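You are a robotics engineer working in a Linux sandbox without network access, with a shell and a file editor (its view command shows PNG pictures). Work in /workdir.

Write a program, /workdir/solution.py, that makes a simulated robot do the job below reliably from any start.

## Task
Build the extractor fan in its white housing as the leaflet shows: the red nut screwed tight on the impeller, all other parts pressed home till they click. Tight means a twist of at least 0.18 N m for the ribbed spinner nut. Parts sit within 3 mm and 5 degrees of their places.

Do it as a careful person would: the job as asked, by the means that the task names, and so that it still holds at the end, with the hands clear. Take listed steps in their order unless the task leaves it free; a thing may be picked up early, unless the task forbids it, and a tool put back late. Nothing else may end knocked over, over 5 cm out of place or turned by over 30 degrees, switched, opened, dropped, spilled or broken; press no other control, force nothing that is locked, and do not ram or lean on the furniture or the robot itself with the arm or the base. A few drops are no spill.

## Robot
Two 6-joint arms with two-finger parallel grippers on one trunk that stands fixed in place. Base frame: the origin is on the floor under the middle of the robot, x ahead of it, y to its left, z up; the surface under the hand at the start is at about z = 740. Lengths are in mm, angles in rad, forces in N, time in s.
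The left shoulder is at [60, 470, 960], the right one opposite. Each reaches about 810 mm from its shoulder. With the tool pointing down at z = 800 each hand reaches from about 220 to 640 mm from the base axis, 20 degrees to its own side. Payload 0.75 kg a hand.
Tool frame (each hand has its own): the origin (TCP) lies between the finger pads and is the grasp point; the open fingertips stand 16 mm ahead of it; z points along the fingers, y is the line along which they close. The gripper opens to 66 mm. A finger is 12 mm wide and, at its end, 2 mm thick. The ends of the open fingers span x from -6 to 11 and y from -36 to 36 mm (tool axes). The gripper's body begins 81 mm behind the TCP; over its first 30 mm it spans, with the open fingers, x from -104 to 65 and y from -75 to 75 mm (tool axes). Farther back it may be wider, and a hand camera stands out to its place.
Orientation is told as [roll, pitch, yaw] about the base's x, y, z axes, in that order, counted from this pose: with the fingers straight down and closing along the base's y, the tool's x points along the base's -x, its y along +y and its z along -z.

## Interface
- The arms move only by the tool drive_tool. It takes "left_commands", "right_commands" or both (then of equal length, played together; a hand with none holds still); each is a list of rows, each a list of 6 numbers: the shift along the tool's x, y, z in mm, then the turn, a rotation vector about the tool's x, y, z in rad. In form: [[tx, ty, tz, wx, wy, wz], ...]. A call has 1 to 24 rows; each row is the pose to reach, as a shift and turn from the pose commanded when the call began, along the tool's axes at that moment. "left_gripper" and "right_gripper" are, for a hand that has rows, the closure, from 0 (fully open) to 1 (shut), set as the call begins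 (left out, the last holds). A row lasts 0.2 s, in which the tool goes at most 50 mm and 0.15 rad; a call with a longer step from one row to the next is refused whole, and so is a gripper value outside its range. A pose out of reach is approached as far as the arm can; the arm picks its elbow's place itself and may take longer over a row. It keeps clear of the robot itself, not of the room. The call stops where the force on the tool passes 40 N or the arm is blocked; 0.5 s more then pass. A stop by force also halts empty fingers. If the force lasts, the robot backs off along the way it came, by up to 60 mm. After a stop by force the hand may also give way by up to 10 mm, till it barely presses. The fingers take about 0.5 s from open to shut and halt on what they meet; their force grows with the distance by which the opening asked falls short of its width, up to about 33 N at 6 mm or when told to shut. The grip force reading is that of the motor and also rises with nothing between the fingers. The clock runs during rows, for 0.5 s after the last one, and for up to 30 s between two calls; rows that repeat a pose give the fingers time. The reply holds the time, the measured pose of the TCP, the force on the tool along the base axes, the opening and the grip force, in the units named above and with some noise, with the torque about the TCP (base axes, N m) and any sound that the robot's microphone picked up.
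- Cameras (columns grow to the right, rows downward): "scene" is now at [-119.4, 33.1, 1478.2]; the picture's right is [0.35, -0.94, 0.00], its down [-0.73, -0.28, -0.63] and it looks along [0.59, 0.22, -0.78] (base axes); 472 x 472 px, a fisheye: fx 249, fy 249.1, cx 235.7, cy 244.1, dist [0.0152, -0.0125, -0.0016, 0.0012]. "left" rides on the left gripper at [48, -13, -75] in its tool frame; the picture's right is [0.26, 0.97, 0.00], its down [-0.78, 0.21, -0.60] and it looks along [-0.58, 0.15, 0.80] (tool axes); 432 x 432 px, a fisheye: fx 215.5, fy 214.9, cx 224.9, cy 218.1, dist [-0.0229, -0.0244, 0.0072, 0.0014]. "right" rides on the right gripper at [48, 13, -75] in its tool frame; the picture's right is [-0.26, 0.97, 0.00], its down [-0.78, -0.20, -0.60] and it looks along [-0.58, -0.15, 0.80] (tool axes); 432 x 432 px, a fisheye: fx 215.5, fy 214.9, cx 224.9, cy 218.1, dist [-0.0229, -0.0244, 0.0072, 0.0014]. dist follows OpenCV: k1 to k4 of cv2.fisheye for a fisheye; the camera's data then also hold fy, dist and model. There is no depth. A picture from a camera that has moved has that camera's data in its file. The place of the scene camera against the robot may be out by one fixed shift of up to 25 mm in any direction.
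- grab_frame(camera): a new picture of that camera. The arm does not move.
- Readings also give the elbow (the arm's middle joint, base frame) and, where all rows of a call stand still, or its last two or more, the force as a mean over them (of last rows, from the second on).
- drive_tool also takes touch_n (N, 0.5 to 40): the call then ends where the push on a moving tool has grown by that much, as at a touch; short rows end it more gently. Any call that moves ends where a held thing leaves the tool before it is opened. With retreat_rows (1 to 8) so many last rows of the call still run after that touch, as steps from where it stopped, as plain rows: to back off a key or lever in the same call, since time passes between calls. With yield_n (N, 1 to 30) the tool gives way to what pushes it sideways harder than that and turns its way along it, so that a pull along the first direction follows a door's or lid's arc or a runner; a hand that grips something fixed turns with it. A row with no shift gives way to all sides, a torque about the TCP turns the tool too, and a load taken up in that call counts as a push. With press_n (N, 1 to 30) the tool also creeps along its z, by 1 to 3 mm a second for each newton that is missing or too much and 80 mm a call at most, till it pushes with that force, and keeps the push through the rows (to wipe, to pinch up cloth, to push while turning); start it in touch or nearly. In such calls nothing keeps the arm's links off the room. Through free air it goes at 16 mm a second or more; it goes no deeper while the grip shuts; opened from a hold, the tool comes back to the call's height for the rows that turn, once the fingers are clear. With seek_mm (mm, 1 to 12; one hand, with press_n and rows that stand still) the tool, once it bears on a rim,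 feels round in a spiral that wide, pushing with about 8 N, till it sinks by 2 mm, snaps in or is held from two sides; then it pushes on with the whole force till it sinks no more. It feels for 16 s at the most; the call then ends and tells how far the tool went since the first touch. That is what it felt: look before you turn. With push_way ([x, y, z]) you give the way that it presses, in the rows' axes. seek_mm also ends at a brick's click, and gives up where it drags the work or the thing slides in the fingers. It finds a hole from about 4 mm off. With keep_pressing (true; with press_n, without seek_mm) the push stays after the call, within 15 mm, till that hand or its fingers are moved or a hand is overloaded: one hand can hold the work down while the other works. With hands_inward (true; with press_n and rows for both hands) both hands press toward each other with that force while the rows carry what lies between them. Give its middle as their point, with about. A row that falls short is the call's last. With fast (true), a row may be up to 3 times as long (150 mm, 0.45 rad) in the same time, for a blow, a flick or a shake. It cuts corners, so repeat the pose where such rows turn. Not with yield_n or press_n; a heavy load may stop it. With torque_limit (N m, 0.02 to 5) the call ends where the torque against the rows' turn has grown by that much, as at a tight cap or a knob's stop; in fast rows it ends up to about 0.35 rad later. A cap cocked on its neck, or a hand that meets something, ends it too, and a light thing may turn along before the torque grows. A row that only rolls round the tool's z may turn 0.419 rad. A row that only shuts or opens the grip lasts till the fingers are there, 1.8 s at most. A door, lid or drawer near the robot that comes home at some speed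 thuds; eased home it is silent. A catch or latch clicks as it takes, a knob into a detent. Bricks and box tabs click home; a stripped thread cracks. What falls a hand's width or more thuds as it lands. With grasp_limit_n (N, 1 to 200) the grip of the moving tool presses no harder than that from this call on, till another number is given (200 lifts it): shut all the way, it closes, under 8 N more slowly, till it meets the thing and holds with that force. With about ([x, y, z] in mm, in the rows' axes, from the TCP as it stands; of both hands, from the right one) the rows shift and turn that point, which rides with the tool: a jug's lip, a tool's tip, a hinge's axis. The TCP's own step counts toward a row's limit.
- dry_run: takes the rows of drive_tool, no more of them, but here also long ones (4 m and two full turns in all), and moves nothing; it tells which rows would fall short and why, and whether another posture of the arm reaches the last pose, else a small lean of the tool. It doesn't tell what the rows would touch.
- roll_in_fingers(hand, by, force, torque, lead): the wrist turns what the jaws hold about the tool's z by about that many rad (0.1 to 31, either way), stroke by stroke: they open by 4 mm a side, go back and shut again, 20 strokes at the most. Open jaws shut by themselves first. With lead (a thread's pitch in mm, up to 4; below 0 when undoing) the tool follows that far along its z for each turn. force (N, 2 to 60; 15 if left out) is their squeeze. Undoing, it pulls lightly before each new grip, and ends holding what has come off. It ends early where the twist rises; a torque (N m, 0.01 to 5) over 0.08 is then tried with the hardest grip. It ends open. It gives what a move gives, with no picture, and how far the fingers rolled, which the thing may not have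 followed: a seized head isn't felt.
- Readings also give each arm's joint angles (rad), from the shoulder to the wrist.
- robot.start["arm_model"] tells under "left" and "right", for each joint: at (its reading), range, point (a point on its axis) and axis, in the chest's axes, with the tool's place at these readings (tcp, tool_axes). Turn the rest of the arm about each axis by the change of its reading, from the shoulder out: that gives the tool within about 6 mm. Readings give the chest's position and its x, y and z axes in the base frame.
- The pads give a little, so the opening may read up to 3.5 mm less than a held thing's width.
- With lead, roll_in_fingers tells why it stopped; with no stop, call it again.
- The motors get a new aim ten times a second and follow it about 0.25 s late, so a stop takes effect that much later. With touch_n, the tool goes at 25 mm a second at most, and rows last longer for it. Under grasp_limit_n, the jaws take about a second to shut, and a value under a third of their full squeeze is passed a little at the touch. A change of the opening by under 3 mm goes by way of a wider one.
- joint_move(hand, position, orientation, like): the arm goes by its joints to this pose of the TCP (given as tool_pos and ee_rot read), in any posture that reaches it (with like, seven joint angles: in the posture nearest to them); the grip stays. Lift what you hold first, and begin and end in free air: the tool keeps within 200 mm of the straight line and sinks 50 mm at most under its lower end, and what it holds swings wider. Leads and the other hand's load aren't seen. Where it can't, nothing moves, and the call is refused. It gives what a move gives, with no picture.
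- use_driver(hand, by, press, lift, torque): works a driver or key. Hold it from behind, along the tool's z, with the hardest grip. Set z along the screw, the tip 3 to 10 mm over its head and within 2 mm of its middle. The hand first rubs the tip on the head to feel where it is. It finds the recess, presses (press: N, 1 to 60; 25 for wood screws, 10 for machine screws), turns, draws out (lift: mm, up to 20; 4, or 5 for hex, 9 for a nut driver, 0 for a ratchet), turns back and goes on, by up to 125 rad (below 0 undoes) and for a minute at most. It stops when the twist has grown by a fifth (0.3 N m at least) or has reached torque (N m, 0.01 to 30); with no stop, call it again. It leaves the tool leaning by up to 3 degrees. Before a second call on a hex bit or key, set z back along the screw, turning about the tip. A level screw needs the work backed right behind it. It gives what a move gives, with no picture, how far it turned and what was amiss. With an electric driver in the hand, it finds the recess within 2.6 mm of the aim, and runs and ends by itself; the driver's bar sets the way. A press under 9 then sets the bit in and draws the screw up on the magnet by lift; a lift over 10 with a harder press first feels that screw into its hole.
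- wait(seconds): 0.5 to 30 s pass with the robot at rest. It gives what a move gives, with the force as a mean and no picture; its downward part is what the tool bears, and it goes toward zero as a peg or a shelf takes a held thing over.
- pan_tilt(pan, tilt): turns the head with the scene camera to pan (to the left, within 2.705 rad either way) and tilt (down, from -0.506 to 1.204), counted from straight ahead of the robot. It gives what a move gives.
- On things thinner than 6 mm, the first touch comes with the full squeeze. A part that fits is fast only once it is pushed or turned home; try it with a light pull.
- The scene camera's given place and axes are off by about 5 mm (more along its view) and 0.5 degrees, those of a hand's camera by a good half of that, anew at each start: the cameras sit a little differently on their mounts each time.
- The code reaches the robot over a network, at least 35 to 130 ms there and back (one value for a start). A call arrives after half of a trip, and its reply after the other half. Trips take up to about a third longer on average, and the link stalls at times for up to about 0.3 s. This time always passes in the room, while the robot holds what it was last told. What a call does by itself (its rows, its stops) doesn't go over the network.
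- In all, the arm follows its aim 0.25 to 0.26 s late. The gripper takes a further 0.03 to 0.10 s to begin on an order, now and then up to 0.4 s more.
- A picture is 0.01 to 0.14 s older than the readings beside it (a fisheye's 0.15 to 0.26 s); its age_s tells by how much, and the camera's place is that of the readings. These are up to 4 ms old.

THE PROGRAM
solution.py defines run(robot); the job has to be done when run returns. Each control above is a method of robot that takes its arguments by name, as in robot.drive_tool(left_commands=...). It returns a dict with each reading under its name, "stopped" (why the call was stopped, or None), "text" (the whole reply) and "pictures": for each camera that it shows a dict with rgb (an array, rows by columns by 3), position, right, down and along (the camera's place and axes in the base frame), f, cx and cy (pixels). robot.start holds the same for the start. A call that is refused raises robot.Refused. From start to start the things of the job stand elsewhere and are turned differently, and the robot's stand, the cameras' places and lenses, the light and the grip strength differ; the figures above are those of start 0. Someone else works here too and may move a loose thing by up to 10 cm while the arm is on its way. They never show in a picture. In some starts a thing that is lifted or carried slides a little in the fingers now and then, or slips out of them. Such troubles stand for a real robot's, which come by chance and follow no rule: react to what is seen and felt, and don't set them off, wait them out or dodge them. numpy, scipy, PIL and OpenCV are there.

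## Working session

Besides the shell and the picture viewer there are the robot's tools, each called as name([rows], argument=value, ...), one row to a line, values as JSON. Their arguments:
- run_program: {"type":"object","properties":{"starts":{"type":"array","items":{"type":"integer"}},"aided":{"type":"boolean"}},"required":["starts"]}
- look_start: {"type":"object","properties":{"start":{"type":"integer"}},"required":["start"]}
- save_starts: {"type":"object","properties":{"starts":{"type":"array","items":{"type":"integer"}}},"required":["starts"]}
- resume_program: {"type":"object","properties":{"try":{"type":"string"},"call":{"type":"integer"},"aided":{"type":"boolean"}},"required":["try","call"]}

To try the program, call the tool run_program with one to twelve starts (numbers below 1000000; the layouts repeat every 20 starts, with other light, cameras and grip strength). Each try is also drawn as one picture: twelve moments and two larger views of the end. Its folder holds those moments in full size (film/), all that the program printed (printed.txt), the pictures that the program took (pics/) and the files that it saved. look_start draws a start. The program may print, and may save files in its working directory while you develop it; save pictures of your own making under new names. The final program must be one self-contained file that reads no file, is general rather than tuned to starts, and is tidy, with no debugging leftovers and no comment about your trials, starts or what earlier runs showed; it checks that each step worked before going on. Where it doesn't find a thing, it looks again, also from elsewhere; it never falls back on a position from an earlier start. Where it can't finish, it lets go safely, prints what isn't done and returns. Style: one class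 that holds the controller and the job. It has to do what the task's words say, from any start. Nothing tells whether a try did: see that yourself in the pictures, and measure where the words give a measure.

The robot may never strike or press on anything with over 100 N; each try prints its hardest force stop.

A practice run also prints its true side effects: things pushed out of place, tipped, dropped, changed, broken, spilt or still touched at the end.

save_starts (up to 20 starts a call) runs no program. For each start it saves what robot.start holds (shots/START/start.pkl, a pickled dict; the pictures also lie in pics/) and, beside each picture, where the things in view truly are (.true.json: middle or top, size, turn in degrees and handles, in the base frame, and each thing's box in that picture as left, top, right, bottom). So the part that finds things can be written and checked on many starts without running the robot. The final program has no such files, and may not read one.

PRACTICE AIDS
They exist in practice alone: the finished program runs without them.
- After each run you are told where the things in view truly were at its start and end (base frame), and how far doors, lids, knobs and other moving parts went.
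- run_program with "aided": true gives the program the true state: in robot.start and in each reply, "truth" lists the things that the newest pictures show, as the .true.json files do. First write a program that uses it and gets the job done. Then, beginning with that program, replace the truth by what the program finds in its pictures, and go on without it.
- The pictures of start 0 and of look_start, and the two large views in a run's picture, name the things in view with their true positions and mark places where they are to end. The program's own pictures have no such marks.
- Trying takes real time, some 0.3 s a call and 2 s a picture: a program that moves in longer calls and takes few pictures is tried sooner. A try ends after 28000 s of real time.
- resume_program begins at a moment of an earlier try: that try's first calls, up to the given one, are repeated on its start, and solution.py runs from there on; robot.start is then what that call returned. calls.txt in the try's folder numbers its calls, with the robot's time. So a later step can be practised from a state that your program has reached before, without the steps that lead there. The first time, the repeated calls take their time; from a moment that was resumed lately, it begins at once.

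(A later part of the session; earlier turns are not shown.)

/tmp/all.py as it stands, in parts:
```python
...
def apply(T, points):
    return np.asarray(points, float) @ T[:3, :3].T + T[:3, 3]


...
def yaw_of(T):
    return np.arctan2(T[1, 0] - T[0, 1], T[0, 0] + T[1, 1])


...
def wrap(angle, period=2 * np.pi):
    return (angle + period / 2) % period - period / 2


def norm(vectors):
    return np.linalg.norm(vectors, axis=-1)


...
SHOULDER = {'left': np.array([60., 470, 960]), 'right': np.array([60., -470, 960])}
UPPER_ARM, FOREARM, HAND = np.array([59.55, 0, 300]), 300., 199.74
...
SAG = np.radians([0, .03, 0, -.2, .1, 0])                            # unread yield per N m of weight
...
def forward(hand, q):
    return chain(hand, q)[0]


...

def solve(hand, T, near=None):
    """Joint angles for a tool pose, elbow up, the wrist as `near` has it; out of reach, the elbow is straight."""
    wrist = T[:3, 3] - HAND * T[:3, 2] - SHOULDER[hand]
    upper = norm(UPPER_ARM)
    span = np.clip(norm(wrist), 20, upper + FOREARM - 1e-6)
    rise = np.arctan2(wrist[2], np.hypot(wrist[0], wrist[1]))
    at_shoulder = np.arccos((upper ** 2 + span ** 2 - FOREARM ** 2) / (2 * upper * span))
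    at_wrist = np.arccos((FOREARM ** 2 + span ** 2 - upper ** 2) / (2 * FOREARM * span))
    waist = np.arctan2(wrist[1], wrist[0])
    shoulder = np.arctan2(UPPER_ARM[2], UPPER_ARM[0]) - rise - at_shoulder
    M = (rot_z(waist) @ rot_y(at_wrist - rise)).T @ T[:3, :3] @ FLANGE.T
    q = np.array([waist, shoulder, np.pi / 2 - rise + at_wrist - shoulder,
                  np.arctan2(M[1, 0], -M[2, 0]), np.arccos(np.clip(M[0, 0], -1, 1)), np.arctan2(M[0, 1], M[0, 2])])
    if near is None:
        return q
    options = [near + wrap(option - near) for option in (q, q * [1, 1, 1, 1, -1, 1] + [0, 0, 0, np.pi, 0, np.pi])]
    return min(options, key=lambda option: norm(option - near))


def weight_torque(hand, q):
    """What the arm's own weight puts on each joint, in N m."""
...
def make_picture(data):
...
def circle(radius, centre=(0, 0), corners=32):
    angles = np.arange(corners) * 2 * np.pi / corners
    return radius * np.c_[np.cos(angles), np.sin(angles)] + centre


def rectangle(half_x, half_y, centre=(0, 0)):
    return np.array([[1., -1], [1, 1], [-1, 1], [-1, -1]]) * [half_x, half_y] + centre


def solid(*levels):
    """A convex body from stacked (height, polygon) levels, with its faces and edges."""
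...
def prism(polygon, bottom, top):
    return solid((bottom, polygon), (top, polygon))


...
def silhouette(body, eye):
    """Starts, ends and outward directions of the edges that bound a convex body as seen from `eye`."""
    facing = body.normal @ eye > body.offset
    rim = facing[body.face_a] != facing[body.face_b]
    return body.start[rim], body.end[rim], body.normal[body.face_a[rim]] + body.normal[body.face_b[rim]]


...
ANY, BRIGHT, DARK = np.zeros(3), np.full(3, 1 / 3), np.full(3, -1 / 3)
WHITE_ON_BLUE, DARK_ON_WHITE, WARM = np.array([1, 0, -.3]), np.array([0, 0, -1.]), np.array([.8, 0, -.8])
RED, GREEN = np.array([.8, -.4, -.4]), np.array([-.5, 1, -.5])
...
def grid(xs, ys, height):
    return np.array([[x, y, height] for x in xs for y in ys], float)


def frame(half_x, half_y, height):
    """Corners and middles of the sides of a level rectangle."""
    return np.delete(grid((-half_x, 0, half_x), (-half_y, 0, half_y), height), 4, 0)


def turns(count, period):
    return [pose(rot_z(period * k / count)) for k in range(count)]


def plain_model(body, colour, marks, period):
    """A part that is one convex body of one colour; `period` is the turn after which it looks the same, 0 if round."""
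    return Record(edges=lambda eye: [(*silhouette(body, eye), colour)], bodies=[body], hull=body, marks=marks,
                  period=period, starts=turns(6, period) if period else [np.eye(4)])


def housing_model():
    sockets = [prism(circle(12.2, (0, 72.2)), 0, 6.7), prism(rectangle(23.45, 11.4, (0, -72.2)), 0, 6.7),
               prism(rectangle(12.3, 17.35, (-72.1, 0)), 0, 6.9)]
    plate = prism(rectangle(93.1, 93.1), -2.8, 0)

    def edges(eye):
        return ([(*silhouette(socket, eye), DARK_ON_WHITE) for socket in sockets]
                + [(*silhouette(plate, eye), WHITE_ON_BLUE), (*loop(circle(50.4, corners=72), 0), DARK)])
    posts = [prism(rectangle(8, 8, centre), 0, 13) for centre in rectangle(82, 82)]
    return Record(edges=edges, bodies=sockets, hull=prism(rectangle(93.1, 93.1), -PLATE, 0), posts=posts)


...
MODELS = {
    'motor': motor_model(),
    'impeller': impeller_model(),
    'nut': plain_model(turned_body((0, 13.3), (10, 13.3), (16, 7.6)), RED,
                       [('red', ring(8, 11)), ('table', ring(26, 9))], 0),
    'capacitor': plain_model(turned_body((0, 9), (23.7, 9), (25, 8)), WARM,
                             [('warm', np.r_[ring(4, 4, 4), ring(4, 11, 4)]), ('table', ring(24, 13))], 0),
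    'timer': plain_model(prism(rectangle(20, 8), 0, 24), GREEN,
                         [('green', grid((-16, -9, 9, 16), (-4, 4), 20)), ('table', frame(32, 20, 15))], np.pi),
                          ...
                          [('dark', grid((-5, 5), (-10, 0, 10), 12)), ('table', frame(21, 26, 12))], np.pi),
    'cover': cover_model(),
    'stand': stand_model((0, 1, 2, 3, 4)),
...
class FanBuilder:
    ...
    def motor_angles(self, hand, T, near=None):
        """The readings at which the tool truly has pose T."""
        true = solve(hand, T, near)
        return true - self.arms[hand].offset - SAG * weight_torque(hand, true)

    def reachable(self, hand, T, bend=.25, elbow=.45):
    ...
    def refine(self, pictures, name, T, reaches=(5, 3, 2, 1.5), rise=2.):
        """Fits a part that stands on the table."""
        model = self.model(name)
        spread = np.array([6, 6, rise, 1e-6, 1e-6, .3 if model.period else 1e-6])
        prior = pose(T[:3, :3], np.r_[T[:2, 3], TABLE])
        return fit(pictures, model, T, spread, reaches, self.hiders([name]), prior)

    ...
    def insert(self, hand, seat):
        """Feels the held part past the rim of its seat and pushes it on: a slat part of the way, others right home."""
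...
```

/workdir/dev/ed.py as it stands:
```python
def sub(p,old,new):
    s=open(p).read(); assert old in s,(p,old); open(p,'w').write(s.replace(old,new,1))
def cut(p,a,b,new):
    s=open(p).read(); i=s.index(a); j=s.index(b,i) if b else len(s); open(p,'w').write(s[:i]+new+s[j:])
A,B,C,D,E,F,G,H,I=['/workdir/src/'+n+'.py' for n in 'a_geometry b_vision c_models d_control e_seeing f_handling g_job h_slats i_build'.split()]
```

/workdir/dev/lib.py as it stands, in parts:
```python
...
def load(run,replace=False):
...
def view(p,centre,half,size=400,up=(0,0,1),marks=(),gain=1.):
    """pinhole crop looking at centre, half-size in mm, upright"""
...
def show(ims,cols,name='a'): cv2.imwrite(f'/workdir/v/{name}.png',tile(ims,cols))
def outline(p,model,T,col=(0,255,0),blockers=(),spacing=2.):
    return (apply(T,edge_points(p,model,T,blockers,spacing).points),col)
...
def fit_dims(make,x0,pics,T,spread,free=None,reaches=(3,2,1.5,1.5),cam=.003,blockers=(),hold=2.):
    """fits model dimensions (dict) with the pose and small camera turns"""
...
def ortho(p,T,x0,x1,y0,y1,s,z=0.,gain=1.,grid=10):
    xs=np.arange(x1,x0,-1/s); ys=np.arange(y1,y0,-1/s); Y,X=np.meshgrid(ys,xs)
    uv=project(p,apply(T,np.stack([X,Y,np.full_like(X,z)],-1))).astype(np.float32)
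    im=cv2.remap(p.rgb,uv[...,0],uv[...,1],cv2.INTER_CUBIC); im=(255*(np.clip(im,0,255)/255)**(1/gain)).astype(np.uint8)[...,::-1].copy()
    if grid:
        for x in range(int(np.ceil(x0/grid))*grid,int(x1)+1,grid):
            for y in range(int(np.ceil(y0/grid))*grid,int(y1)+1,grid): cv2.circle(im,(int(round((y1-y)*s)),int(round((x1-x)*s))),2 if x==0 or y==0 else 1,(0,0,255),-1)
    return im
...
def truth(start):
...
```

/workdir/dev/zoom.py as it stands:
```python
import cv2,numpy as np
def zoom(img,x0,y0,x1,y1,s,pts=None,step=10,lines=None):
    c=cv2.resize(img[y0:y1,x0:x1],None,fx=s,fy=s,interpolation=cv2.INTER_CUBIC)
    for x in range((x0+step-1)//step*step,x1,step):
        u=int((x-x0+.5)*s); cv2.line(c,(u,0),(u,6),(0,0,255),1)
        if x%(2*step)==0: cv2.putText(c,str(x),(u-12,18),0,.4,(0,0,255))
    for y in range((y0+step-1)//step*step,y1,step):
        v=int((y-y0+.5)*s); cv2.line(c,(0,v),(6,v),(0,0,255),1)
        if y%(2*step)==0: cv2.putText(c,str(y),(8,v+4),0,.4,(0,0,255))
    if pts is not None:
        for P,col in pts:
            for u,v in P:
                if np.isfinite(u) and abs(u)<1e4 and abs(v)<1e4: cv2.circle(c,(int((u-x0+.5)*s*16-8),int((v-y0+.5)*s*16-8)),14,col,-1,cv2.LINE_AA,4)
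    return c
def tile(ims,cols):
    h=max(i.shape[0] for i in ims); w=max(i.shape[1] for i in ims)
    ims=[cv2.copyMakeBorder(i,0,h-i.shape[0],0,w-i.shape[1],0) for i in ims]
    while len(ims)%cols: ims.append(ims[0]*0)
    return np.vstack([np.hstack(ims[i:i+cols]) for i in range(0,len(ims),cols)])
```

```bash
cd /workdir && for s in 4 8 19; do echo "== $s"; grep -v -E "housing (left|right)|picture|calibrated|align|watch|lower|sweep|settled" runs/035_start$s/log.txt | sed -n '/checkpoint survey/,$p' | cut -d' ' -f2- | tr -s ' ' | cut -c1-150 | tail -22; done
```

```text
== 4
c133 measure capacitor 0.69 31 [ 0.66 0.17 0.76 2.38 -5.33 0.03] T[ -1.1 71.4 20.1 6.9 -0.8 122.4] [17, 11, 21, 10]
 c143 !! heard: snap
c146 RESULT capacitor 1
c147 checkpoint capacitor
c147 go right 27.78 0.00 T[ 644.3 -410.2 840.6 0. 150. -0. ]
 truth capacitor 579 72 819 y36 t4
c150 spot timer 1.00 0.86 49 T[ 639.9 -407.8 739.6 -0. 0. -0. ]
c150 go right 25.00 0.00 T[ 643.9 -407.8 800.1 0. 150. -0. ]
c153 near timer 0.60 78 0.77 T[ 640.9 -407.7 739.2 -0. 0. 0.3]
c156 near timer 0.52 112 0.46 T[ 640.7 -407.7 739.4 -0. -0. 0.2]
c162 gripped timer 14.80
c162 go left 30.93 0.00 T[557.1 52.1 887.3 100.8 100.8 -41.8]
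c164 go right 16.21 3.07 T[586.1 -75.1 857.6 0.4 149.2 0.5]
 truth timer 581 -72 841 y-90 t1
c173 measure timer 0.71 53 [ 1.07 -0.23 2.67 0.91 0.01 0.03] T[ 1.8 -72.9 23.7 1.2 -0.1 -0.1] [29, 21, 28, 37]
 c187 !! heard: snap
c190 RESULT timer 1
c191 checkpoint timer
c191 go right 15.00 0.00 T[ 722.7 -292.4 839.9 -43.9 139.3 13.8]
 truth switch 709 -358 752 y-117 t0; timer 580 -72 819 y-89 t2
c194 spot switch 0.55 0.36 13 T[ 695. -356.3 740. 0. 0. -82.1]
experiment:1510 fit_part:1442 fetch:1159 pick:1146 Error Setback('the switch could not be picked up')
== 8
c183 checkpoint timer
c183 go left 29.78 0.00 T[400. 330. 980. 29.5 167.5 -2.6]
c184 go right 26.57 0.00 T[ 777.8 -363.8 838.5 9.4 121.7 -5.2]
 truth timer 580 -72 819 y-90 t1
c187 spot switch 0.78 0.73 45 T[ 780.4 -363.5 739.2 -0. -0. -31.5]
c187 go right 14.47 0.00 T[ 775.8 -362.9 797.9 8.3 125.8 -4.2]
c190 near switch 0.58 81 0.69 T[ 778.9 -363.4 741.1 -0. -0. -31.7]
c193 near switch 0.54 120 0.62 T[ 778.5 -363.6 741.6 0. -0. -32.1]
c202 gripped switch 31.30
c202 go right 26.33 96.59 T[399.3 -3.5 795.7 -82.7 102. 42.9]
c217 go right 22.64 0.00 T[ 400. -330. 980. -29.5 167.5 2.6]
c218 go right 42.62 0.00 T[400.9 0.3 839.7 -90.4 111.5 34.7]
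 truth switch 396 4 752 y-34 t0
c221 spot switch 0.99 0.70 40 T[400.3 2.8 740. 0. -0. 53.3]
c221 go right 19.00 0.00 T[402.1 5.1 799.9 -68.2 136. 18.3]
 truth switch 458 -1 752 y-36 t0
c224 near switch 0.34 42 0.03 T[400.8 4.1 738.3 0. -0. 55.6]
c227 near switch 0.23 46 0.00 T[400.7 4.3 738. 0. -0. 55.4]
c230 gripped switch 0.00
c231 go right 14.77 0.00 T[402.4 6.7 837.9 -70.8 134.9 19. ]
c234 spot switch 0.97 0.73 33 T[463.3 -2.6 739.9 -0. -0. 50.2]
experiment:1510 fit_part:1442 fetch:1159 pick:1146 Error Setback('the switch could not be picked up')
== 19
c80 checkpoint survey
c80 go left 158.97 0.00 T[400. 330. 980. 29.5 167.5 -2.6]
c81 go right 56.24 0.00 T[ 584.4 -404.5 840.4 15.5 137.3 -5.9]
c84 spot capacitor 1.00 0.78 31 T[ 583.3 -403.4 740.8 0. 0. -0. ]
c84 go right 28.87 0.00 T[ 583.3 -403.4 801. 15.3 137.3 -5.9]
c87 near capacitor 0.79 74 0.83 T[ 581.9 -402.8 742.7 0. 0. -0. ]
c90 near capacitor 0.81 124 0.75 T[ 581.9 -402.8 742.8 0. 0. -0. ]
c93 gripped capacitor 16.20
c93 go right 14.58 67.82 T[399.8 -0.7 795.2 -90.8 111.8 34.2]
c106 go right 30.45 0.00 T[ 400. -330. 980. -29.5 167.5 2.6]
c107 go left 42.54 0.00 T[400.8 1.3 842.1 86. 114.2 -33. ]
 truth capacitor 400 3 752 y37 t0
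c110 spot capacitor 1.00 0.85 33 T[401.2 0.2 740.5 0.1 -0.4 90.7]
c110 go left 29.79 0.00 T[401.2 0.2 800.8 86.1 114.2 -33. ]
 truth capacitor 491 -15 752 y36 t0
c113 near capacitor 0.38 34 0.00 T[401. 0.7 741.2 0.1 -0.4 90.7]
c116 near capacitor 0.23 34 0.00 T[401. 0.7 741.2 0.1 -0.4 90.7]
c119 gripped capacitor 0.00
c120 go left 19.15 0.00 T[401. 0.7 841.4 86. 114.2 -33. ]
c123 spot capacitor 1.00 0.00 0 T[488. -18.8 740. 0. 0. 0. ]
experiment:1510 fit_part:1442 fetch:1159 pick:1146 Error Setback('the capacitor could not be picked up')
```

```bash
cd /workdir && for s in 10; do echo "== $s"; grep -v -E "housing (left|right)|picture|calibrated|align|watch" runs/035_start$s/log.txt | sed -n '/checkpoint cover/,$p' | cut -d' ' -f2- | tr -s ' ' | cut -c1-150 | head -90; done
```

```text
== 10
c265 checkpoint cover
c265 go left 60.68 0.00 T[404.7 387.3 868.2 70.3 105.3 -39. ]
 truth cover 580 0 827 y-90 t0
c268 near stand 0.80 424 T[478.3 358.4 739.6 0. -0. 22.4]
c271 near stand 0.73 635 T[478.3 358.4 739.6 0. -0. 22.4]
c273 settled left 1 [ 0.52 0.51 0.34 -0.16 0. 0.25]
c275 gripped first slat 3.70 T[404.8 388.8 775.4 70.9 105.4 -38.9]
c277 go right 35.35 0.00 T[556.4 -23.2 905.2 -35.2 131.2 14.6]
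c279 go left 20.26 8.61 T[614. 54.5 887.5 94.1 84.9 -41.9]
c282 settled left 0 [-0.28 -0.2 1.59 -0.1 0.04 0.14]
 truth slat 451 346 760 y-67 t0; slat 529 378 760 y-67 t0; slat 615 -2 870 y-90 t10
c287 measure first slat 0.65 115 [-0.03 -2.98 -2.11 -0.64 0.01 -0.14] T[38.2 -2.7 51.4 -0.5 -9.9 -0.4] [59, 66, 54, 57, 68, 50, 43, 75]
c290 settled left 2 [ 0.53 -0.23 0.11 -0.09 -0.11 0.07]
c291 lower 0.00 [ 1.32 0.79 11.97 0.14 0.23 0.05] 3.70
c292 lower 0 [1.18 0.27 9.01 0.09 0.02 0.04] 3.70
c293 lower 0 [ 1.45 -0.18 9.15 -0.2 -0.15 0.07] 3.70
c294 lower 2.50 [ 1.52 -0.37 8.82 -0.18 -0.25 0.03] 3.70
c294 sweep 0 [1.25 1.16 8.95]
c295 sweep -3 [0.46 0.09 9.03]
c296 sweep -6 [ 0.07 -0.19 7.96]
 truth slat 616 0 856 y-90 t10
c298 measure first slat 0.60 65 [ 0.02 -0.79 1.38 2.2 -0.01 -0. ] T[ 37.8 -1. 38.3 2. -10. 0.2] [39]
 c299 !! heard: pop
c299 go right 38.28 0.00 T[556.4 -23.2 905.2 -35.2 131.2 14.6]
c301 go left 20.91 15.00 T[613.6 57.2 890.5 94.3 85.5 -41.4]
c304 settled left 0 [ 0.03 0.06 2.17 -0.31 0.07 0.22]
 truth slat 615 1 872 y-90 t10
c309 measure first slat 0.49 85 [ 0.56 -0.36 0.65 0.04 0. -0.08] T[ 38.2 -0.2 53.3 0.4 -10. -0.2] [41, 37, 18, 15, 45, 37, 16, 24]
c311 settled left 1 [-0.15 0.16 -0.2 0.01 0. -0.03]
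c312 lower 0.00 [ 1.91 1.14 10.09 0.32 0.17 0.16] 3.70
c313 lower 0 [ 1.78 -0.04 9.3 -0.01 0.11 0.11] 3.70
c314 lower 0 [ 0.02 -0.74 4.2 -0.04 0.38 0.13] 3.70
 truth slat 617 1 852 y-90 t10
c316 measure first slat 0.72 71 [ 0.03 -0.18 1.95 0.97 -0.02 -0. ] T[39.3 -0.2 35.1 0.9 -9.6 0.4] [51]
 truth slat 618 1 847 y-90 t0
c323 measure first slat 0.52 114 [ 0.87 -0.8 0.41 -1.56 0.01 -0.06] T[38.9 -0.8 29.4 -1.6 0. -0.1] [58]
c324 checkpoint firin
c324 RESULT first slat -1
c325 checkpoint first
c325 go left 32.30 0.00 T[431.2 399.3 866.3 70.5 105.2 -39.1]
c328 near stand 0.82 419 T[478. 357.7 739.2 0. -0. 22.2]
c331 near stand 0.69 630 T[477.9 357.6 739.5 0. -0. 22.2]
c333 settled left 1 [ 0.22 -0.43 -0.46 -0.23 0.11 -0.09]
c335 gripped second slat 3.70 T[430.8 399.1 776.8 70.9 105. -38.6]
c337 go right 36.80 0.00 T[541.9 -23.1 905.6 -35.2 131.2 14.6]
c339 go left 15.32 9.32 T[599.7 54.6 887.9 92.4 91.9 -51.2]
c342 settled left 0 [-1.38 -0.98 -0.57 0.16 0.33 -0.03]
 truth slat 600 -1 868 y-90 t3
c347 measure second slat 0.74 121 [ 0.72 -2.61 -3.21 2.66 -0. -0.08] T[21.2 -1.7 52.4 2.5 -0.3 -0. ] [89, 20, 41, 35, 83, 60, 43, 54]
c352 settled left 4 [ 0.11 -0.07 1.07 -0.03 -0.06 0.08]
 c353 !! heard: snap
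c353 lower 0.00 [-0.17 -0.42 12.84 -0.19 -0.07 -0.06] 3.70
 truth slat 599 3 852 y-90 t6; slat 618 0 847 y-90 t0
c360 measure second slat 0.67 145 [ 0.79 0.5 5.64 4.08 0.03 -0.18] T[19.8 0.5 34.6 4.1 0. -0.2] [97]
c361 checkpoint secin
c361 RESULT second slat 1
c362 checkpoint second
c362 go left 38.70 0.00 T[469.3 378.8 866.2 70.7 105.1 -39.2]
c365 near stand 0.83 274 T[478.4 357.8 739. 0. -0. 22.3]
c368 near stand 0.69 622 T[478.5 356.8 739.7 0. -0. 22.2]
c370 settled left 1 [-0.27 -0.09 -0.69 0.11 -0.23 0.02]
c372 gripped third slat 3.70 T[470.4 378.1 777.1 70.5 105.2 -39.2]
c374 go right 36.50 0.00 T[513.8 -47.5 928.2 -55.4 133.7 18.5]
c376 go left 16.25 10.24 T[580.5 21.7 887.9 92.4 91.9 -51.2]
c379 settled left 0 [-1.41 0.45 -0.88 0.09 0.45 -0.11]
 truth slat 581 0 868 y-90 t0
c384 measure third slat 0.69 145 [-0.15 0.39 -3.84 2.32 0.05 -0.05] T[ 1.2 0.8 50. 2.4 -0.3 0.1] [99, 99, 70, 20, 73, 53, 22, 60]
c393 settled left 8 [-0.51 -0.7 -0.45 -0.1 -0.24 -0.24]
c394 lower 0.00 [-1.01 -0.39 11.4 -0.17 0.14 0.25] 3.70
c395 lower 0 [-1.1 -0.34 8.95 -0.05 0.27 0.17] 3.70
c396 lower 0 [-1.15 -0.53 7.58 -0.17 0.01 -0.3 ] 3.70
c396 sweep 0 [0.19 0.96 7.58]
 truth slat 579 1 855 y-90 t2
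c398 measure third slat 0.72 58 [ 0.01 -0.27 1.96 -2.02 0. 0. ] T[ 0.2 0.7 38.5 -2.2 0. -0.1] [42]
c399 go right 43.43 0.00 T[513.8 -47.5 928.2 -55.4 133.7 18.5]
c401 go left 20.82 15.00 T[580. 22.3 890.2 90.6 90.3 -52.9]
c405 settled left 1 [0.17 0.76 0.05 0.15 0.07 0.19]
 truth slat 579 -1 874 y-90 t2
 truth slat 579 -1 875 y-90 t2
c410 measure third slat 0.62 131 [ 0.03 0.34 0.34 -0.21 0.05 0.2 ] T[-0.2 -0.7 56.5 -0.4 0. 0. ] [80, 57, 28, 14, 69, 40, 24, 31]
c415 settled left 3 [ 0.3 -0.64 -1.17 -0.03 0.37 0.18]
c416 lower 0.00 [ 0.42 -0.68 16.24 -0.14 -0.09 -0.05] 3.70
c417 lower 0.00 [ 0.21 -0.55 14.72 -0.13 0.02 0.09] 3.70
c418 lower 0.00 [ 0.34 0.24 12.85 0.04 -0.18 -0.08] 3.70
c419 lower 0.00 [ 0.41 -0.23 11.81 -0.13 -0.26 0.07] 3.70
c420 lower 0.00 [ 0.09 -0.25 11.8 -0.12 -0.09 -0.06] 3.70
c421 lower 2.50 [ 0.04 -0.55 10.7 -0.13 -0.28 -0.17] 3.70
c422 lower 2.50 [-0.3 -0.65 10.46 -0.34 0.08 -0.02] 3.70
c422 sweep 0 [ 1.04 0.83 10.46]
c423 sweep -3 [ 1.13 0.96 10.09]
```

```bash
cd /workdir && grep -v -E "housing (left|right)|picture|calibrated|align|watch|lower|sweep" runs/035_start17/log.txt | sed -n '/checkpoint switch/,$p' | cut -d' ' -f2- | tr -s ' ' | cut -c1-260 | head -40; grep -h "spot cover" runs/035_start17/log.txt | head -1; python3 - <<'E'
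import sys; sys.path.insert(0,'dev')
from lib import *
for s in range(20):
    T=truth(s); print(s,' '.join('%s(%d,%d,%d)'%(k[:3],v[0,3],v[1,3],wrap(np.degrees(yaw_of(v)),180)) for k,v in T.items() if k not in('slat0','slat1','slat3','slat4')))
E
```

```text
c252 checkpoint switch
c252 go right 22.07 0.00 T[ 537.9 -285.1 856.7 -11. 134.6 4.6]
 truth switch 508 0 818 y-90 t1
c255 spot cover 0.56 0.34 60 T[ 525.4 -217.1 739.4 -0. -0. 9.8]
c255 go right 17.28 0.00 T[ 537.3 -291.1 817.5 -11.5 134.6 4.8]
c258 near cover 0.35 138 0.40 T[ 525.9 -217.5 738.3 0. -0. 9.9]
 truth cover 468 -233 761 y-81 t0
c261 near cover 0.35 221 0.39 T[ 525.7 -217.5 738.6 -0. 0. 9.9]
c269 settled right 8 [ -4.92 -0.94 -11.23 -1.69 1.21 1.32]
c271 gripped cover 0.00
c272 go right 14.32 0.00 T[ 537.7 -291.4 856.6 -11.7 134.6 4.8]
 truth cover 470 -234 761 y-82 t0
c276 spot cover 0.50 0.37 80 T[ 527.9 -218.2 738.7 -0. 0. 9.4]
c276 go right 17.28 0.00 T[ 539.2 -292.3 816.7 -11. 134.6 4.6]
c279 near cover 0.38 164 0.43 T[ 527.8 -218.2 738.5 -0. 0. 9.5]
 truth cover 480 -231 761 y-82 t0
c282 near cover 0.27 177 0.43 T[ 527.8 -218.2 738.4 -0. 0. 9.5]
c290 settled right 8 [-3.42 -0.55 -7.09 -1.16 0.98 0.64]
c292 gripped cover 35.50
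c292 go left 57.25 0.00 T[483.8 115.7 936.1 73. 126.5 -24.4]
c294 go right 15.68 9.67 T[577.2 -68.3 874.4 -0.4 136. 0.3]
 c296 !! stopped in row 11 (right hand): the force on the tool passed its limit at 40 N (the readings are from after the stop); the commanded pose is now the measured one
experiment:1510 fit_part:1443 present:1247 go:869 Error Setback('the right arm was stopped on its way')
93.4 c69 spot cover 1.00 0.81 313 T[ 526.6 -211.1  738.7   -0.    -0.     9.3]
0 mot(433,157,-1) imp(629,205,2) nut(580,-434,13) cap(575,-363,4) tim(680,-317,20) swi(716,-268,0) cov(512,-214,-25) sla(558,331,5)
1 mot(539,215,-6) imp(639,191,20) nut(489,-428,-15) cap(532,-409,24) tim(642,-398,35) swi(712,-400,15) cov(529,-256,-5) sla(586,361,27)
2 mot(534,205,31) imp(651,189,-23) nut(539,-394,8) tim(638,-372,32) swi(671,-430,9) cov(588,-229,4) sla(603,355,-31)
3 mot(397,137,-5) imp(550,193,14) nut(405,-409,20) cap(672,-396,-9) tim(498,-428,17) swi(713,-339,21) cov(511,-204,-14) sla(549,342,-13)
4 mot(417,179,16) imp(560,175,2) nut(391,-360,31) cap(448,-386,2) tim(640,-405,0) swi(726,-288,-26) cov(551,-243,14) sla(577,368,-25)
5 mot(459,61,18) imp(561,208,-27) nut(376,-372,-21) tim(757,-319,-1) cov(523,-222,9) sla(601,384,32)
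6 mot(397,56,-24) imp(619,243,3) nut(400,-266,37) cap(556,-420,-7) tim(670,-276,7) swi(603,-441,-24) cov(535,-255,1) sla(598,379,10)
7 mot(489,127,35) imp(634,221,-5) nut(434,-409,33) cap(608,-407,1) tim(681,-298,-4) swi(722,-343,-27) cov(537,-240,6) sla(462,348,13)
8 mot(451,178,11) imp(555,232,4) nut(491,-397,-26) cap(434,-290,-22) tim(590,-433,-19) swi(775,-362,-31) cov(575,-225,16) sla(605,371,-1)
9 mot(513,134,19) imp(620,240,10) nut(397,-253,11) cap(516,-436,-8) tim(632,-430,-22) swi(717,-394,-12) cov(588,-231,22) sla(620,384,-9)
10 mot(539,224,17) imp(641,214,-1) nut(601,-440,15) cap(438,-391,18) tim(601,-375,0) swi(726,-370,-33) cov(552,-248,-3) sla(477,357,23)
11 mot(416,152,-24) imp(616,177,-19) nut(414,-354,5) cap(550,-361,-18) tim(746,-309,-31) swi(678,-299,-11) cov(513,-229,0) sla(453,329,-3)
12 mot(386,78,-10) imp(603,180,-11) nut(395,-245,-28) cap(436,-382,-22) tim(724,-338,-7) swi(684,-419,-4) cov(550,-216,5) sla(534,348,-21)
13 mot(414,83,-16) imp(589,184,-20) nut(404,-359,25) cap(604,-390,-11) tim(757,-377,8) swi(725,-301,-3) cov(540,-247,3) sla(502,346,25)
14 mot(475,190,-25) imp(662,171,21) nut(461,-402,-22) cap(539,-419,-22) tim(744,-390,34) swi(655,-404,-14) cov(513,-213,-19) sla(603,392,3)
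15 mot(371,69,14) imp(610,172,-8) nut(606,-375,-28) cap(433,-293,-39) tim(552,-428,10) swi(646,-434,7) cov(560,-236,-3) sla(491,332,20)
16 mot(407,135,1) imp(549,174,5) nut(418,-344,25) cap(538,-406,-6) tim(589,-439,15) swi(714,-298,5) cov(569,-244,11) sla(494,325,21)
17 mot(475,155,20) imp(642,200,4) nut(381,-398,31) cap(509,-425,22) tim(644,-399,-29) swi(768,-288,-4) cov(522,-216,8) sla(500,386,12)
18 mot(404,64,31) imp(595,174,6) nut(533,-398,-34) cap(594,-372,14) tim(681,-268,-4) swi(767,-304,23) cov(456,-220,13) sla(470,360,-19)
19 mot(481,210,27) imp(595,170,-6) nut(467,-380,-27) cap(586,-398,37) tim(640,-327,-3) swi(759,-362,-10) cov(451,-218,36) sla(564,353,-24)
```

```bash
cd /workdir && python3 - <<'E'
import sys; sys.path.insert(0,'dev')
from lib import *
P,d=load('035_start19'); b=d['b']
print(len(P))
ims=[view(P[i],[540,0,770],130,500,gain=1.3) for i in (-1,-2,-4)]
show(ims,3)
E
```

```text
31
```

View /workdir/v/a.png

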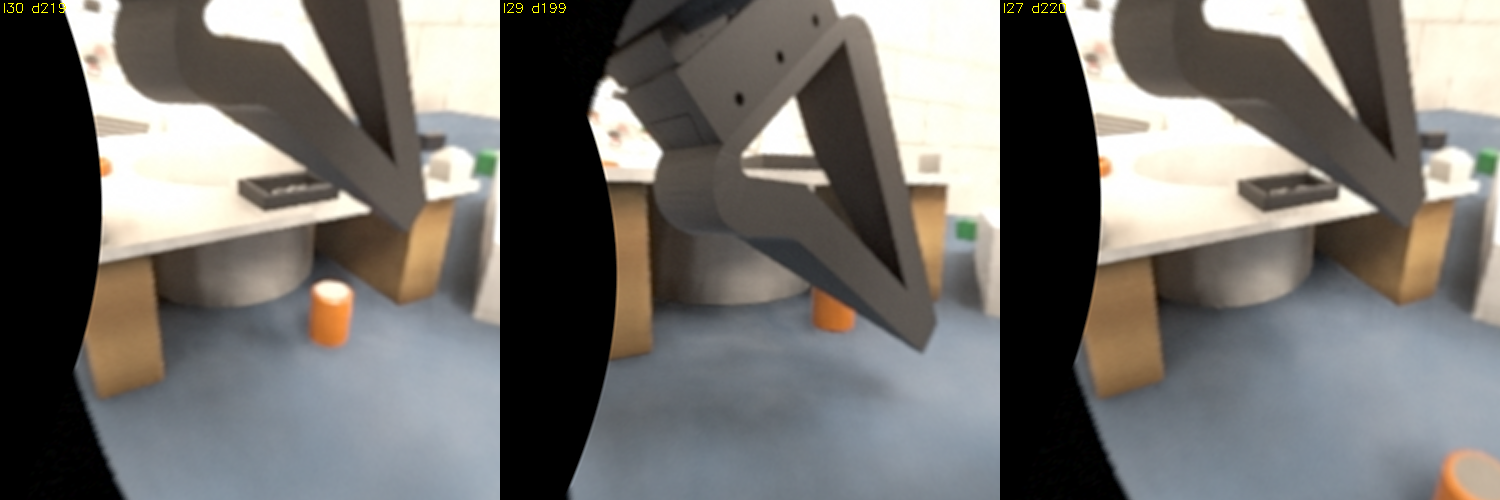

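```bash
cd /workdir && for s in 10 9 2; do grep -E "picture|near (timer|switch)|spot (timer|switch)|measure (timer|switch)" runs/035_start$s/log.txt | awk '/picture/{p=p" "$4$5; next} {print p, $3,$4,$5,$6; p=""}' | cut -c1-80 | tail -9; done
```

```text
 spot switch 0.87 0.79
 21left 22left 23left 24right 25right 26right 27left 28left 29left 30left 31righ
 33right near timer 0.64 79
 34right near timer 0.55 112
 35left 36right measure timer 0.61 45
 37right spot switch 0.77 0.57
 38right near switch 0.58 70
 39right near switch 0.62 122
 40left 41right measure switch 0.69 50
 spot switch 0.92 0.83
 21left 22left 23left 24right 25right 26right 27left 28left 29left 30left 31righ
 33right near timer 0.50 71
 34right near timer 0.52 120
 35left 36right measure timer 0.57 46
 37right spot switch 0.75 0.54
 38right near switch 0.48 65
 39right near switch 0.46 101
 40left 41right measure switch 0.64 47
 spot switch 0.88 0.70
 21left 22left 23left 24right 25right 26right 27left 28left 29left 30left 31righ
 33right near timer 0.49 66
 34right near timer 0.40 88
 35left 36right measure timer 0.61 49
 37right spot switch 0.66 0.70
 38right near switch 0.56 71
 39right near switch 0.53 110
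 40left 41right measure switch 0.68 50
```

```bash
cd /workdir && cat > dev/t15.py <<'E'
from lib import *
ims=[]
for run in ('035_start10','035_start9'):
    P,d=load(run); b=d['b']
    for name,idx in (('timer',(32,33,34)),('switch',(37,38,39))):
        T=P[idx[-1]].places[name]; m=MODELS[name]
        for i in idx[1:]:
            ims.append(view(P[i],apply(T,[0,0,12]),30,370,marks=[outline(P[i],m,T,spacing=3)],gain=1.8 if name=='switch' else 1.2))
show(ims,4)
E
python3 dev/t15.py
```

```text
(no output)
```

View /workdir/v/a.png

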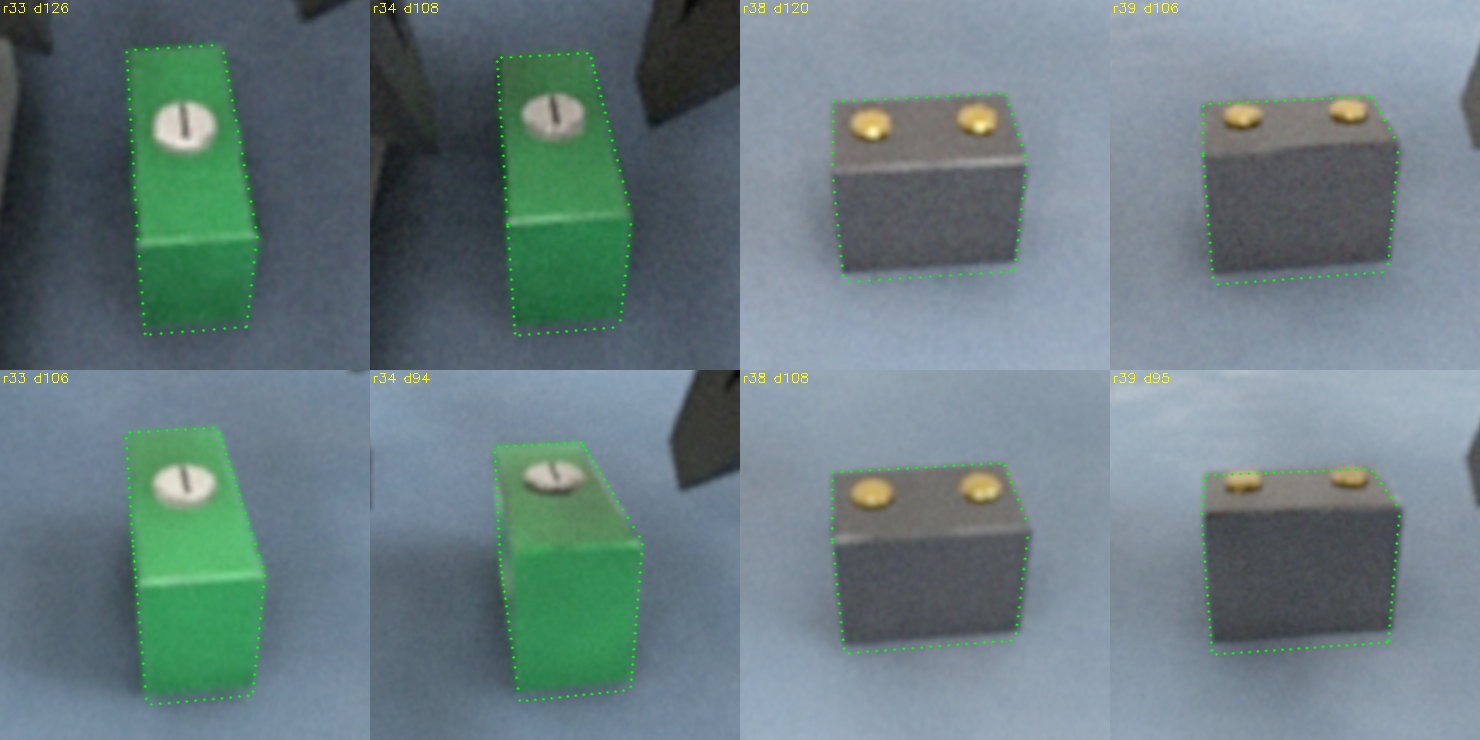

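```bash
cd /workdir && cat > dev/t16.py <<'E'
from lib import *
def mk(colour,kind):
    def make(x):
        body=solid((0,rectangle(x['a']-x['c'],x['b']-x['c'])),(max(x['c'],.05),rectangle(x['a'],x['b'])),(x['h'],rectangle(x['a'],x['b'])))
        knobs=[prism(circle(x['r'],(0,y),16),x['h'],x['h']+x['k']) for y in ((0,) if kind=='timer' else (-x['s'],x['s']))]
        return Record(edges=lambda eye:[(*silhouette(body,eye),colour)]+[(*silhouette(k,eye),-colour if kind=='timer' else WARM) for k in knobs],bodies=[body]+knobs)
    return make
for run in ('035_start10','035_start9','035_start2'):
    P,d=load(run); b=d['b']
    for name,idx,x0,col in (('timer',(32,33,34),dict(a=20,b=8,h=22.5,c=1,r=5,k=2),GREEN),('switch',(37,38,39),dict(a=9,b=14,h=22,c=1,r=3,k=1.5,s=8),DARK)):
        T=P[idx[-1]].places[name]
        print(run,name,end=' ')
        fit_dims(mk(col,name),x0,[P[i] for i in idx],T,np.array([3,3,3,1e-6,1e-6,.05]),reaches=(4,3,2,1.5,1.5))
        i=idx[-1]+1; h='right'; T=P[i+2].tools[h]@P[i+2].held[h][1] if P[i+2].held[h][0]==name else P[i].tools[h]@P[i].held[h][1]
        print('   held',end=' ')
        fit_dims(mk(col,name),x0,[P[i],P[i+1]],T,np.array([3,3,3,.05,.05,.05]),reaches=(6,4,3,2,1.5,1.5))
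E
python3 dev/t16.py
```

```text
035_start10 timer a=19.86(0.32) b=7.95(0.10) h=22.97(1.31) c=1.46(1.37) r=4.41(0.17) k=2.36(0.38) | at [ 598.02 -376.69  742.02] yaw 0.0 rms 0.16
   held a=20.11(0.32) b=7.84(0.21) h=23.04(0.94) c=1.05(1.13) r=4.32(0.60) k=2.23(1.03) | at [580.76 -73.13 826.94] yaw -0.9 rms 0.18
035_start10 switch a=8.56(0.25) b=13.96(0.15) h=22.33(0.82) c=1.29(0.96) r=2.37(0.14) k=2.05(0.26) s=7.90(0.15) | at [ 724.18 -371.16  741.37] yaw -33.0 rms 0.18
   held a=9.04(0.39) b=13.69(0.23) h=20.39(0.84) c=1.85(1.10) r=2.83(1.14) k=1.50(2.00) s=7.86(1.66) | at [508.25  -1.11 830.53] yaw -1.1 rms 0.29
035_start9 timer a=19.76(0.27) b=8.00(0.08) h=23.28(1.13) c=1.20(1.24) r=4.50(0.14) k=2.03(0.25) | at [ 638.84 -423.2   742.13] yaw -21.9 rms 0.14
   held a=20.09(0.42) b=8.08(0.19) h=22.33(1.10) c=1.01(1.27) r=5.24(1.94) k=2.77(1.16) | at [580.72 -68.86 823.29] yaw -0.8 rms 0.17
035_start9 switch a=8.74(0.24) b=14.08(0.14) h=20.38(0.41) c=-0.55(0.18) r=2.47(0.14) k=2.41(0.30) s=8.08(0.15) | at [ 723.78 -387.25  742.81] yaw -10.8 rms 0.24
   held a=8.91(0.39) b=13.83(0.17) h=21.62(0.63) c=1.11(0.84) r=2.57(1.17) k=1.71(0.58) s=7.94(1.12) | at [510.4    6.04 827.73] yaw 0.0 rms 0.17
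035_start2 timer a=20.15(0.34) b=7.97(0.09) h=22.91(1.11) c=1.78(1.21) r=4.38(0.16) k=2.46(0.29) | at [ 639.83 -370.08  743.81] yaw 32.6 rms 0.18
   held a=19.93(0.37) b=7.98(0.35) h=23.25(1.01) c=1.09(1.33) r=5.06(1.90) k=2.17(0.98) | at [584.59 -67.01 829.39] yaw 0.6 rms 0.15
035_start2 switch a=8.79(0.19) b=13.88(0.15) h=22.17(1.17) c=1.65(1.27) r=2.43(0.13) k=2.20(0.22) s=7.91(0.14) | at [ 671.95 -426.45  744.02] yaw 9.9 rms 0.13
   held a=8.74(0.57) b=13.91(0.23) h=23.72(0.86) c=0.16(0.81) r=2.36(0.27) k=2.06(0.49) s=7.74(0.29) | at [508.53   3.49 825.03] yaw 1.1 rms 0.18
```

```bash
cd /workdir && cat > dev/t17.py <<'E'
from lib import *
import json
from PIL import Image
ims=[]
for s in (0,5,11):
    f=glob.glob(f'shots/{s}/pics/*scene.png')[0]; j=json.load(open(f[:-4]+'.json')); j['rgb']=np.array(Image.open(f).convert('RGB'))
    j['f']=j.get('f',j.get('fx')); p=make_picture(j)
    ims.append(ortho(p,np.eye(4),100,1100,-700,700,.36,740.,1.2,100))
show(ims,3)
E
python3 dev/t17.py
```

```text
(no output)
```

View /workdir/v/a.png

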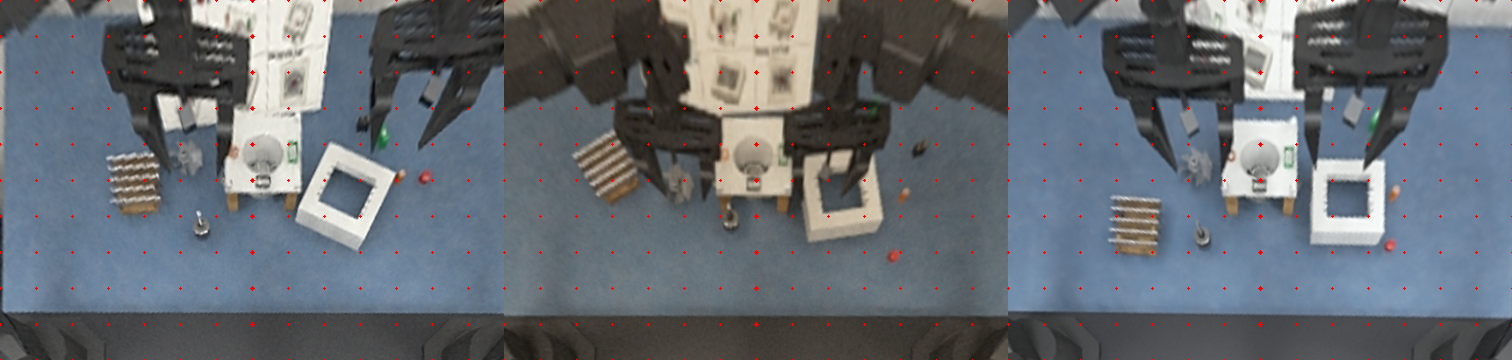

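```bash
cd /workdir && mkdir -p bak && cp -r src bak/src_035 && cat > dev/x.py <<'E'
from ed import *
# geometry: keep the elbow bent
sub(A,'''def solve(hand, T, near=None):
    """Joint angles for a tool pose, elbow up, the wrist as `near` has it; out of reach, the elbow is straight."""
    wrist = T[:3, 3] - HAND * T[:3, 2] - SHOULDER[hand]
    upper = norm(UPPER_ARM)
    span = np.clip(norm(wrist), 20, upper + FOREARM - 1e-6)''','''def solve(hand, T, near=None, spare=1e-6):
    """Joint angles for a tool pose, elbow up, the wrist as `near` has it and `spare` mm or more short of full reach."""
    wrist = T[:3, 3] - HAND * T[:3, 2] - SHOULDER[hand]
    upper = norm(UPPER_ARM)
    span = np.clip(norm(wrist), 20, upper + FOREARM - spare)''')
sub(D,'''        """The readings at which the tool truly has pose T."""
        true = solve(hand, T, near)
        return true - self.arms[hand].offset - SAG * weight_torque(hand, true)
''','''        """The readings at which the tool truly has pose T, or comes nearest to it with the elbow still bent."""
        true = solve(hand, T, near)
        q = true - self.arms[hand].offset - SAG * weight_torque(hand, true)
        return q if q[2] > .41 else solve(hand, forward(hand, q), q, spare=3.5)
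''')
# models
cut(C,'def plain_model','def housing_model','''def plain_model(body, colour, marks, period, knobs=(), knob_colour=ANY):
    """A convex part of one colour, with `knobs` on it; `period` is the turn after which it looks the same, 0 if round."""
    def edges(eye):
        return [(*silhouette(body, eye), colour)] + [(*silhouette(knob, eye), knob_colour) for knob in knobs]
    return Record(edges=edges, bodies=[body, *knobs], hull=body, marks=marks, period=period,
                  starts=turns(12, period) if period else [np.eye(4)])


def block(half_x, half_y, height):
    """A box with a bevel round its foot."""
    outline = rectangle(half_x, half_y)
    return solid((0, rectangle(half_x - 1.4, half_y - 1.4)), (1.4, outline), (height, outline))


''')
cut(C,"    'timer': plain_model","    'cover': cover","""    'timer': plain_model(block(20, 8, 23), GREEN,
                         [('green', grid((-16, -9, 9, 16), (-4, 4), 20)), ('table', frame(32, 20, 15))], np.pi,
                         [prism(circle(4.45, corners=16), 23, 25.2)], -GREEN),
    'switch': plain_model(block(8.9, 14, 22), DARK,
                          [('dark', grid((-5, 5), (-10, 0, 10), 12)), ('table', frame(21, 26, 12))], np.pi,
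                          [prism(circle(2.45, (0, y), 12), 22, 24) for y in (-8, 8)], WARM),
""")
E
cd dev && python3 x.py && cd .. && cat > dev/t18.py <<'E'
from lib import *
import re
for run in sorted(glob.glob('runs/035_*'))+sorted(glob.glob('runs/028_*'))+sorted(glob.glob('runs/027_*')):
    r=os.path.basename(run)
    if not os.path.exists(run+'/dump.pkl'): continue
    P,d=load(r); b=d['b']; b.note=lambda *a:None
    last=None; out=[]; group=[]
    for line in open(run+'/log.txt'):
        w=line.split()
        if len(w)>3 and w[2]=='picture': last=int(w[3])
        if len(w)>3 and w[2]=='spot' and last>23: group=[last]
        if len(w)>3 and w[2]=='near':
            name=w[3]; p=P[last]; b.places=dict(p.places)
            if name=='stand': continue
            group.append(last)
            f=b.refine([P[i] for i in group],name,p.places[name]); n=b.refine([p],name,f.pose)
            out.append('%s %.2f/%.2f(%d)d%.1f'%(name[:3],f.share,n.share,n.count,norm((n.pose-f.pose)[:3,3])))
    print(r,' '.join(out))
E
python3 dev/t18.py
```

```text
035_start10 cap 0.52/0.86(44)d2.9 cap 0.51/0.67(39)d0.1 cap 0.73/0.81(44)d0.3 cap 0.66/0.79(48)d0.9 tim 0.72/0.69(59)d0.2 tim 0.66/0.66(64)d0.2 swi 0.77/0.80(70)d0.3 swi 0.72/0.66(64)d0.0 cov 0.74/0.78(188)d0.4 cov 0.72/0.71(164)d1.3
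035_start11 cap 0.62/0.85(46)d0.4 cap 0.50/0.86(51)d0.3 cap 0.68/0.79(41)d0.8 cap 0.66/0.78(46)d0.7
035_start17 cap 0.75/0.90(45)d0.5 cap 0.77/0.81(46)d0.1 cap 0.71/0.83(43)d0.4 cap 0.62/0.55(33)d0.5 tim 0.63/0.65(54)d0.7 tim 0.57/0.61(56)d0.6 swi 0.75/0.66(59)d0.3 swi 0.71/0.71(61)d0.3 swi 0.83/0.81(70)d0.2 swi 0.77/0.76(74)d0.2 cov 0.35/0.40(89)d0.4 cov 0.35/0.39(88)d0.2 cov 0.38/0.43(91)d0.4 cov 0.27/0.43(92)d1.9
035_start19 cap 0.79/0.83(44)d0.1 cap 0.81/0.75(45)d0.4 cap 0.38/0.00(0)d1.2 cap 0.23/0.00(0)d1.2
035_start2 cap 0.59/0.78(42)d0.7 cap 0.59/0.77(47)d0.6 cap 0.84/0.82(46)d0.1 cap 0.73/0.85(53)d0.5 tim 0.61/0.72(66)d0.2 tim 0.54/0.61(61)d0.2 swi 0.78/0.72(67)d0.4 swi 0.73/0.79(82)d0.5 cov 0.79/0.75(165)d0.1 cov 0.69/0.75(176)d0.2
035_start4 cap 0.70/0.86(44)d0.4 cap 0.69/0.78(46)d0.8 cap 0.88/0.94(50)d0.3 cap 0.75/0.87(54)d0.7 tim 0.61/0.70(64)d0.4 tim 0.59/0.51(53)d0.1
035_start8 cap 0.79/0.78(43)d0.1 cap 0.74/0.80(49)d0.7 cap 0.79/0.71(39)d0.3 cap 0.59/0.82(50)d0.9 tim 0.62/0.74(70)d0.3 tim 0.62/0.65(66)d0.2 swi 0.68/0.68(65)d0.9 swi 0.64/0.63(61)d0.9 swi 0.37/0.01(1)d1.9 swi 0.23/0.01(1)d2.1
035_start9 cap 0.73/0.84(48)d0.3 cap 0.64/0.69(44)d0.2 cap 0.70/0.88(46)d0.7 cap 0.71/0.83(49)d1.1 tim 0.79/0.80(78)d0.0 tim 0.66/0.58(61)d0.2 swi 0.69/0.68(66)d0.5 swi 0.60/0.69(75)d0.7 cov 0.76/0.80(180)d0.1 cov 0.71/0.68(167)d0.4
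028_start0 mot 0.69/0.72(161)d0.8 mot 0.66/0.70(176)d0.6 imp 0.72/0.68(291)d0.5 imp 0.62/0.58(262)d1.1 nut 0.67/0.78(45)d0.2 nut 0.63/0.63(39)d0.8
027_start0 
```

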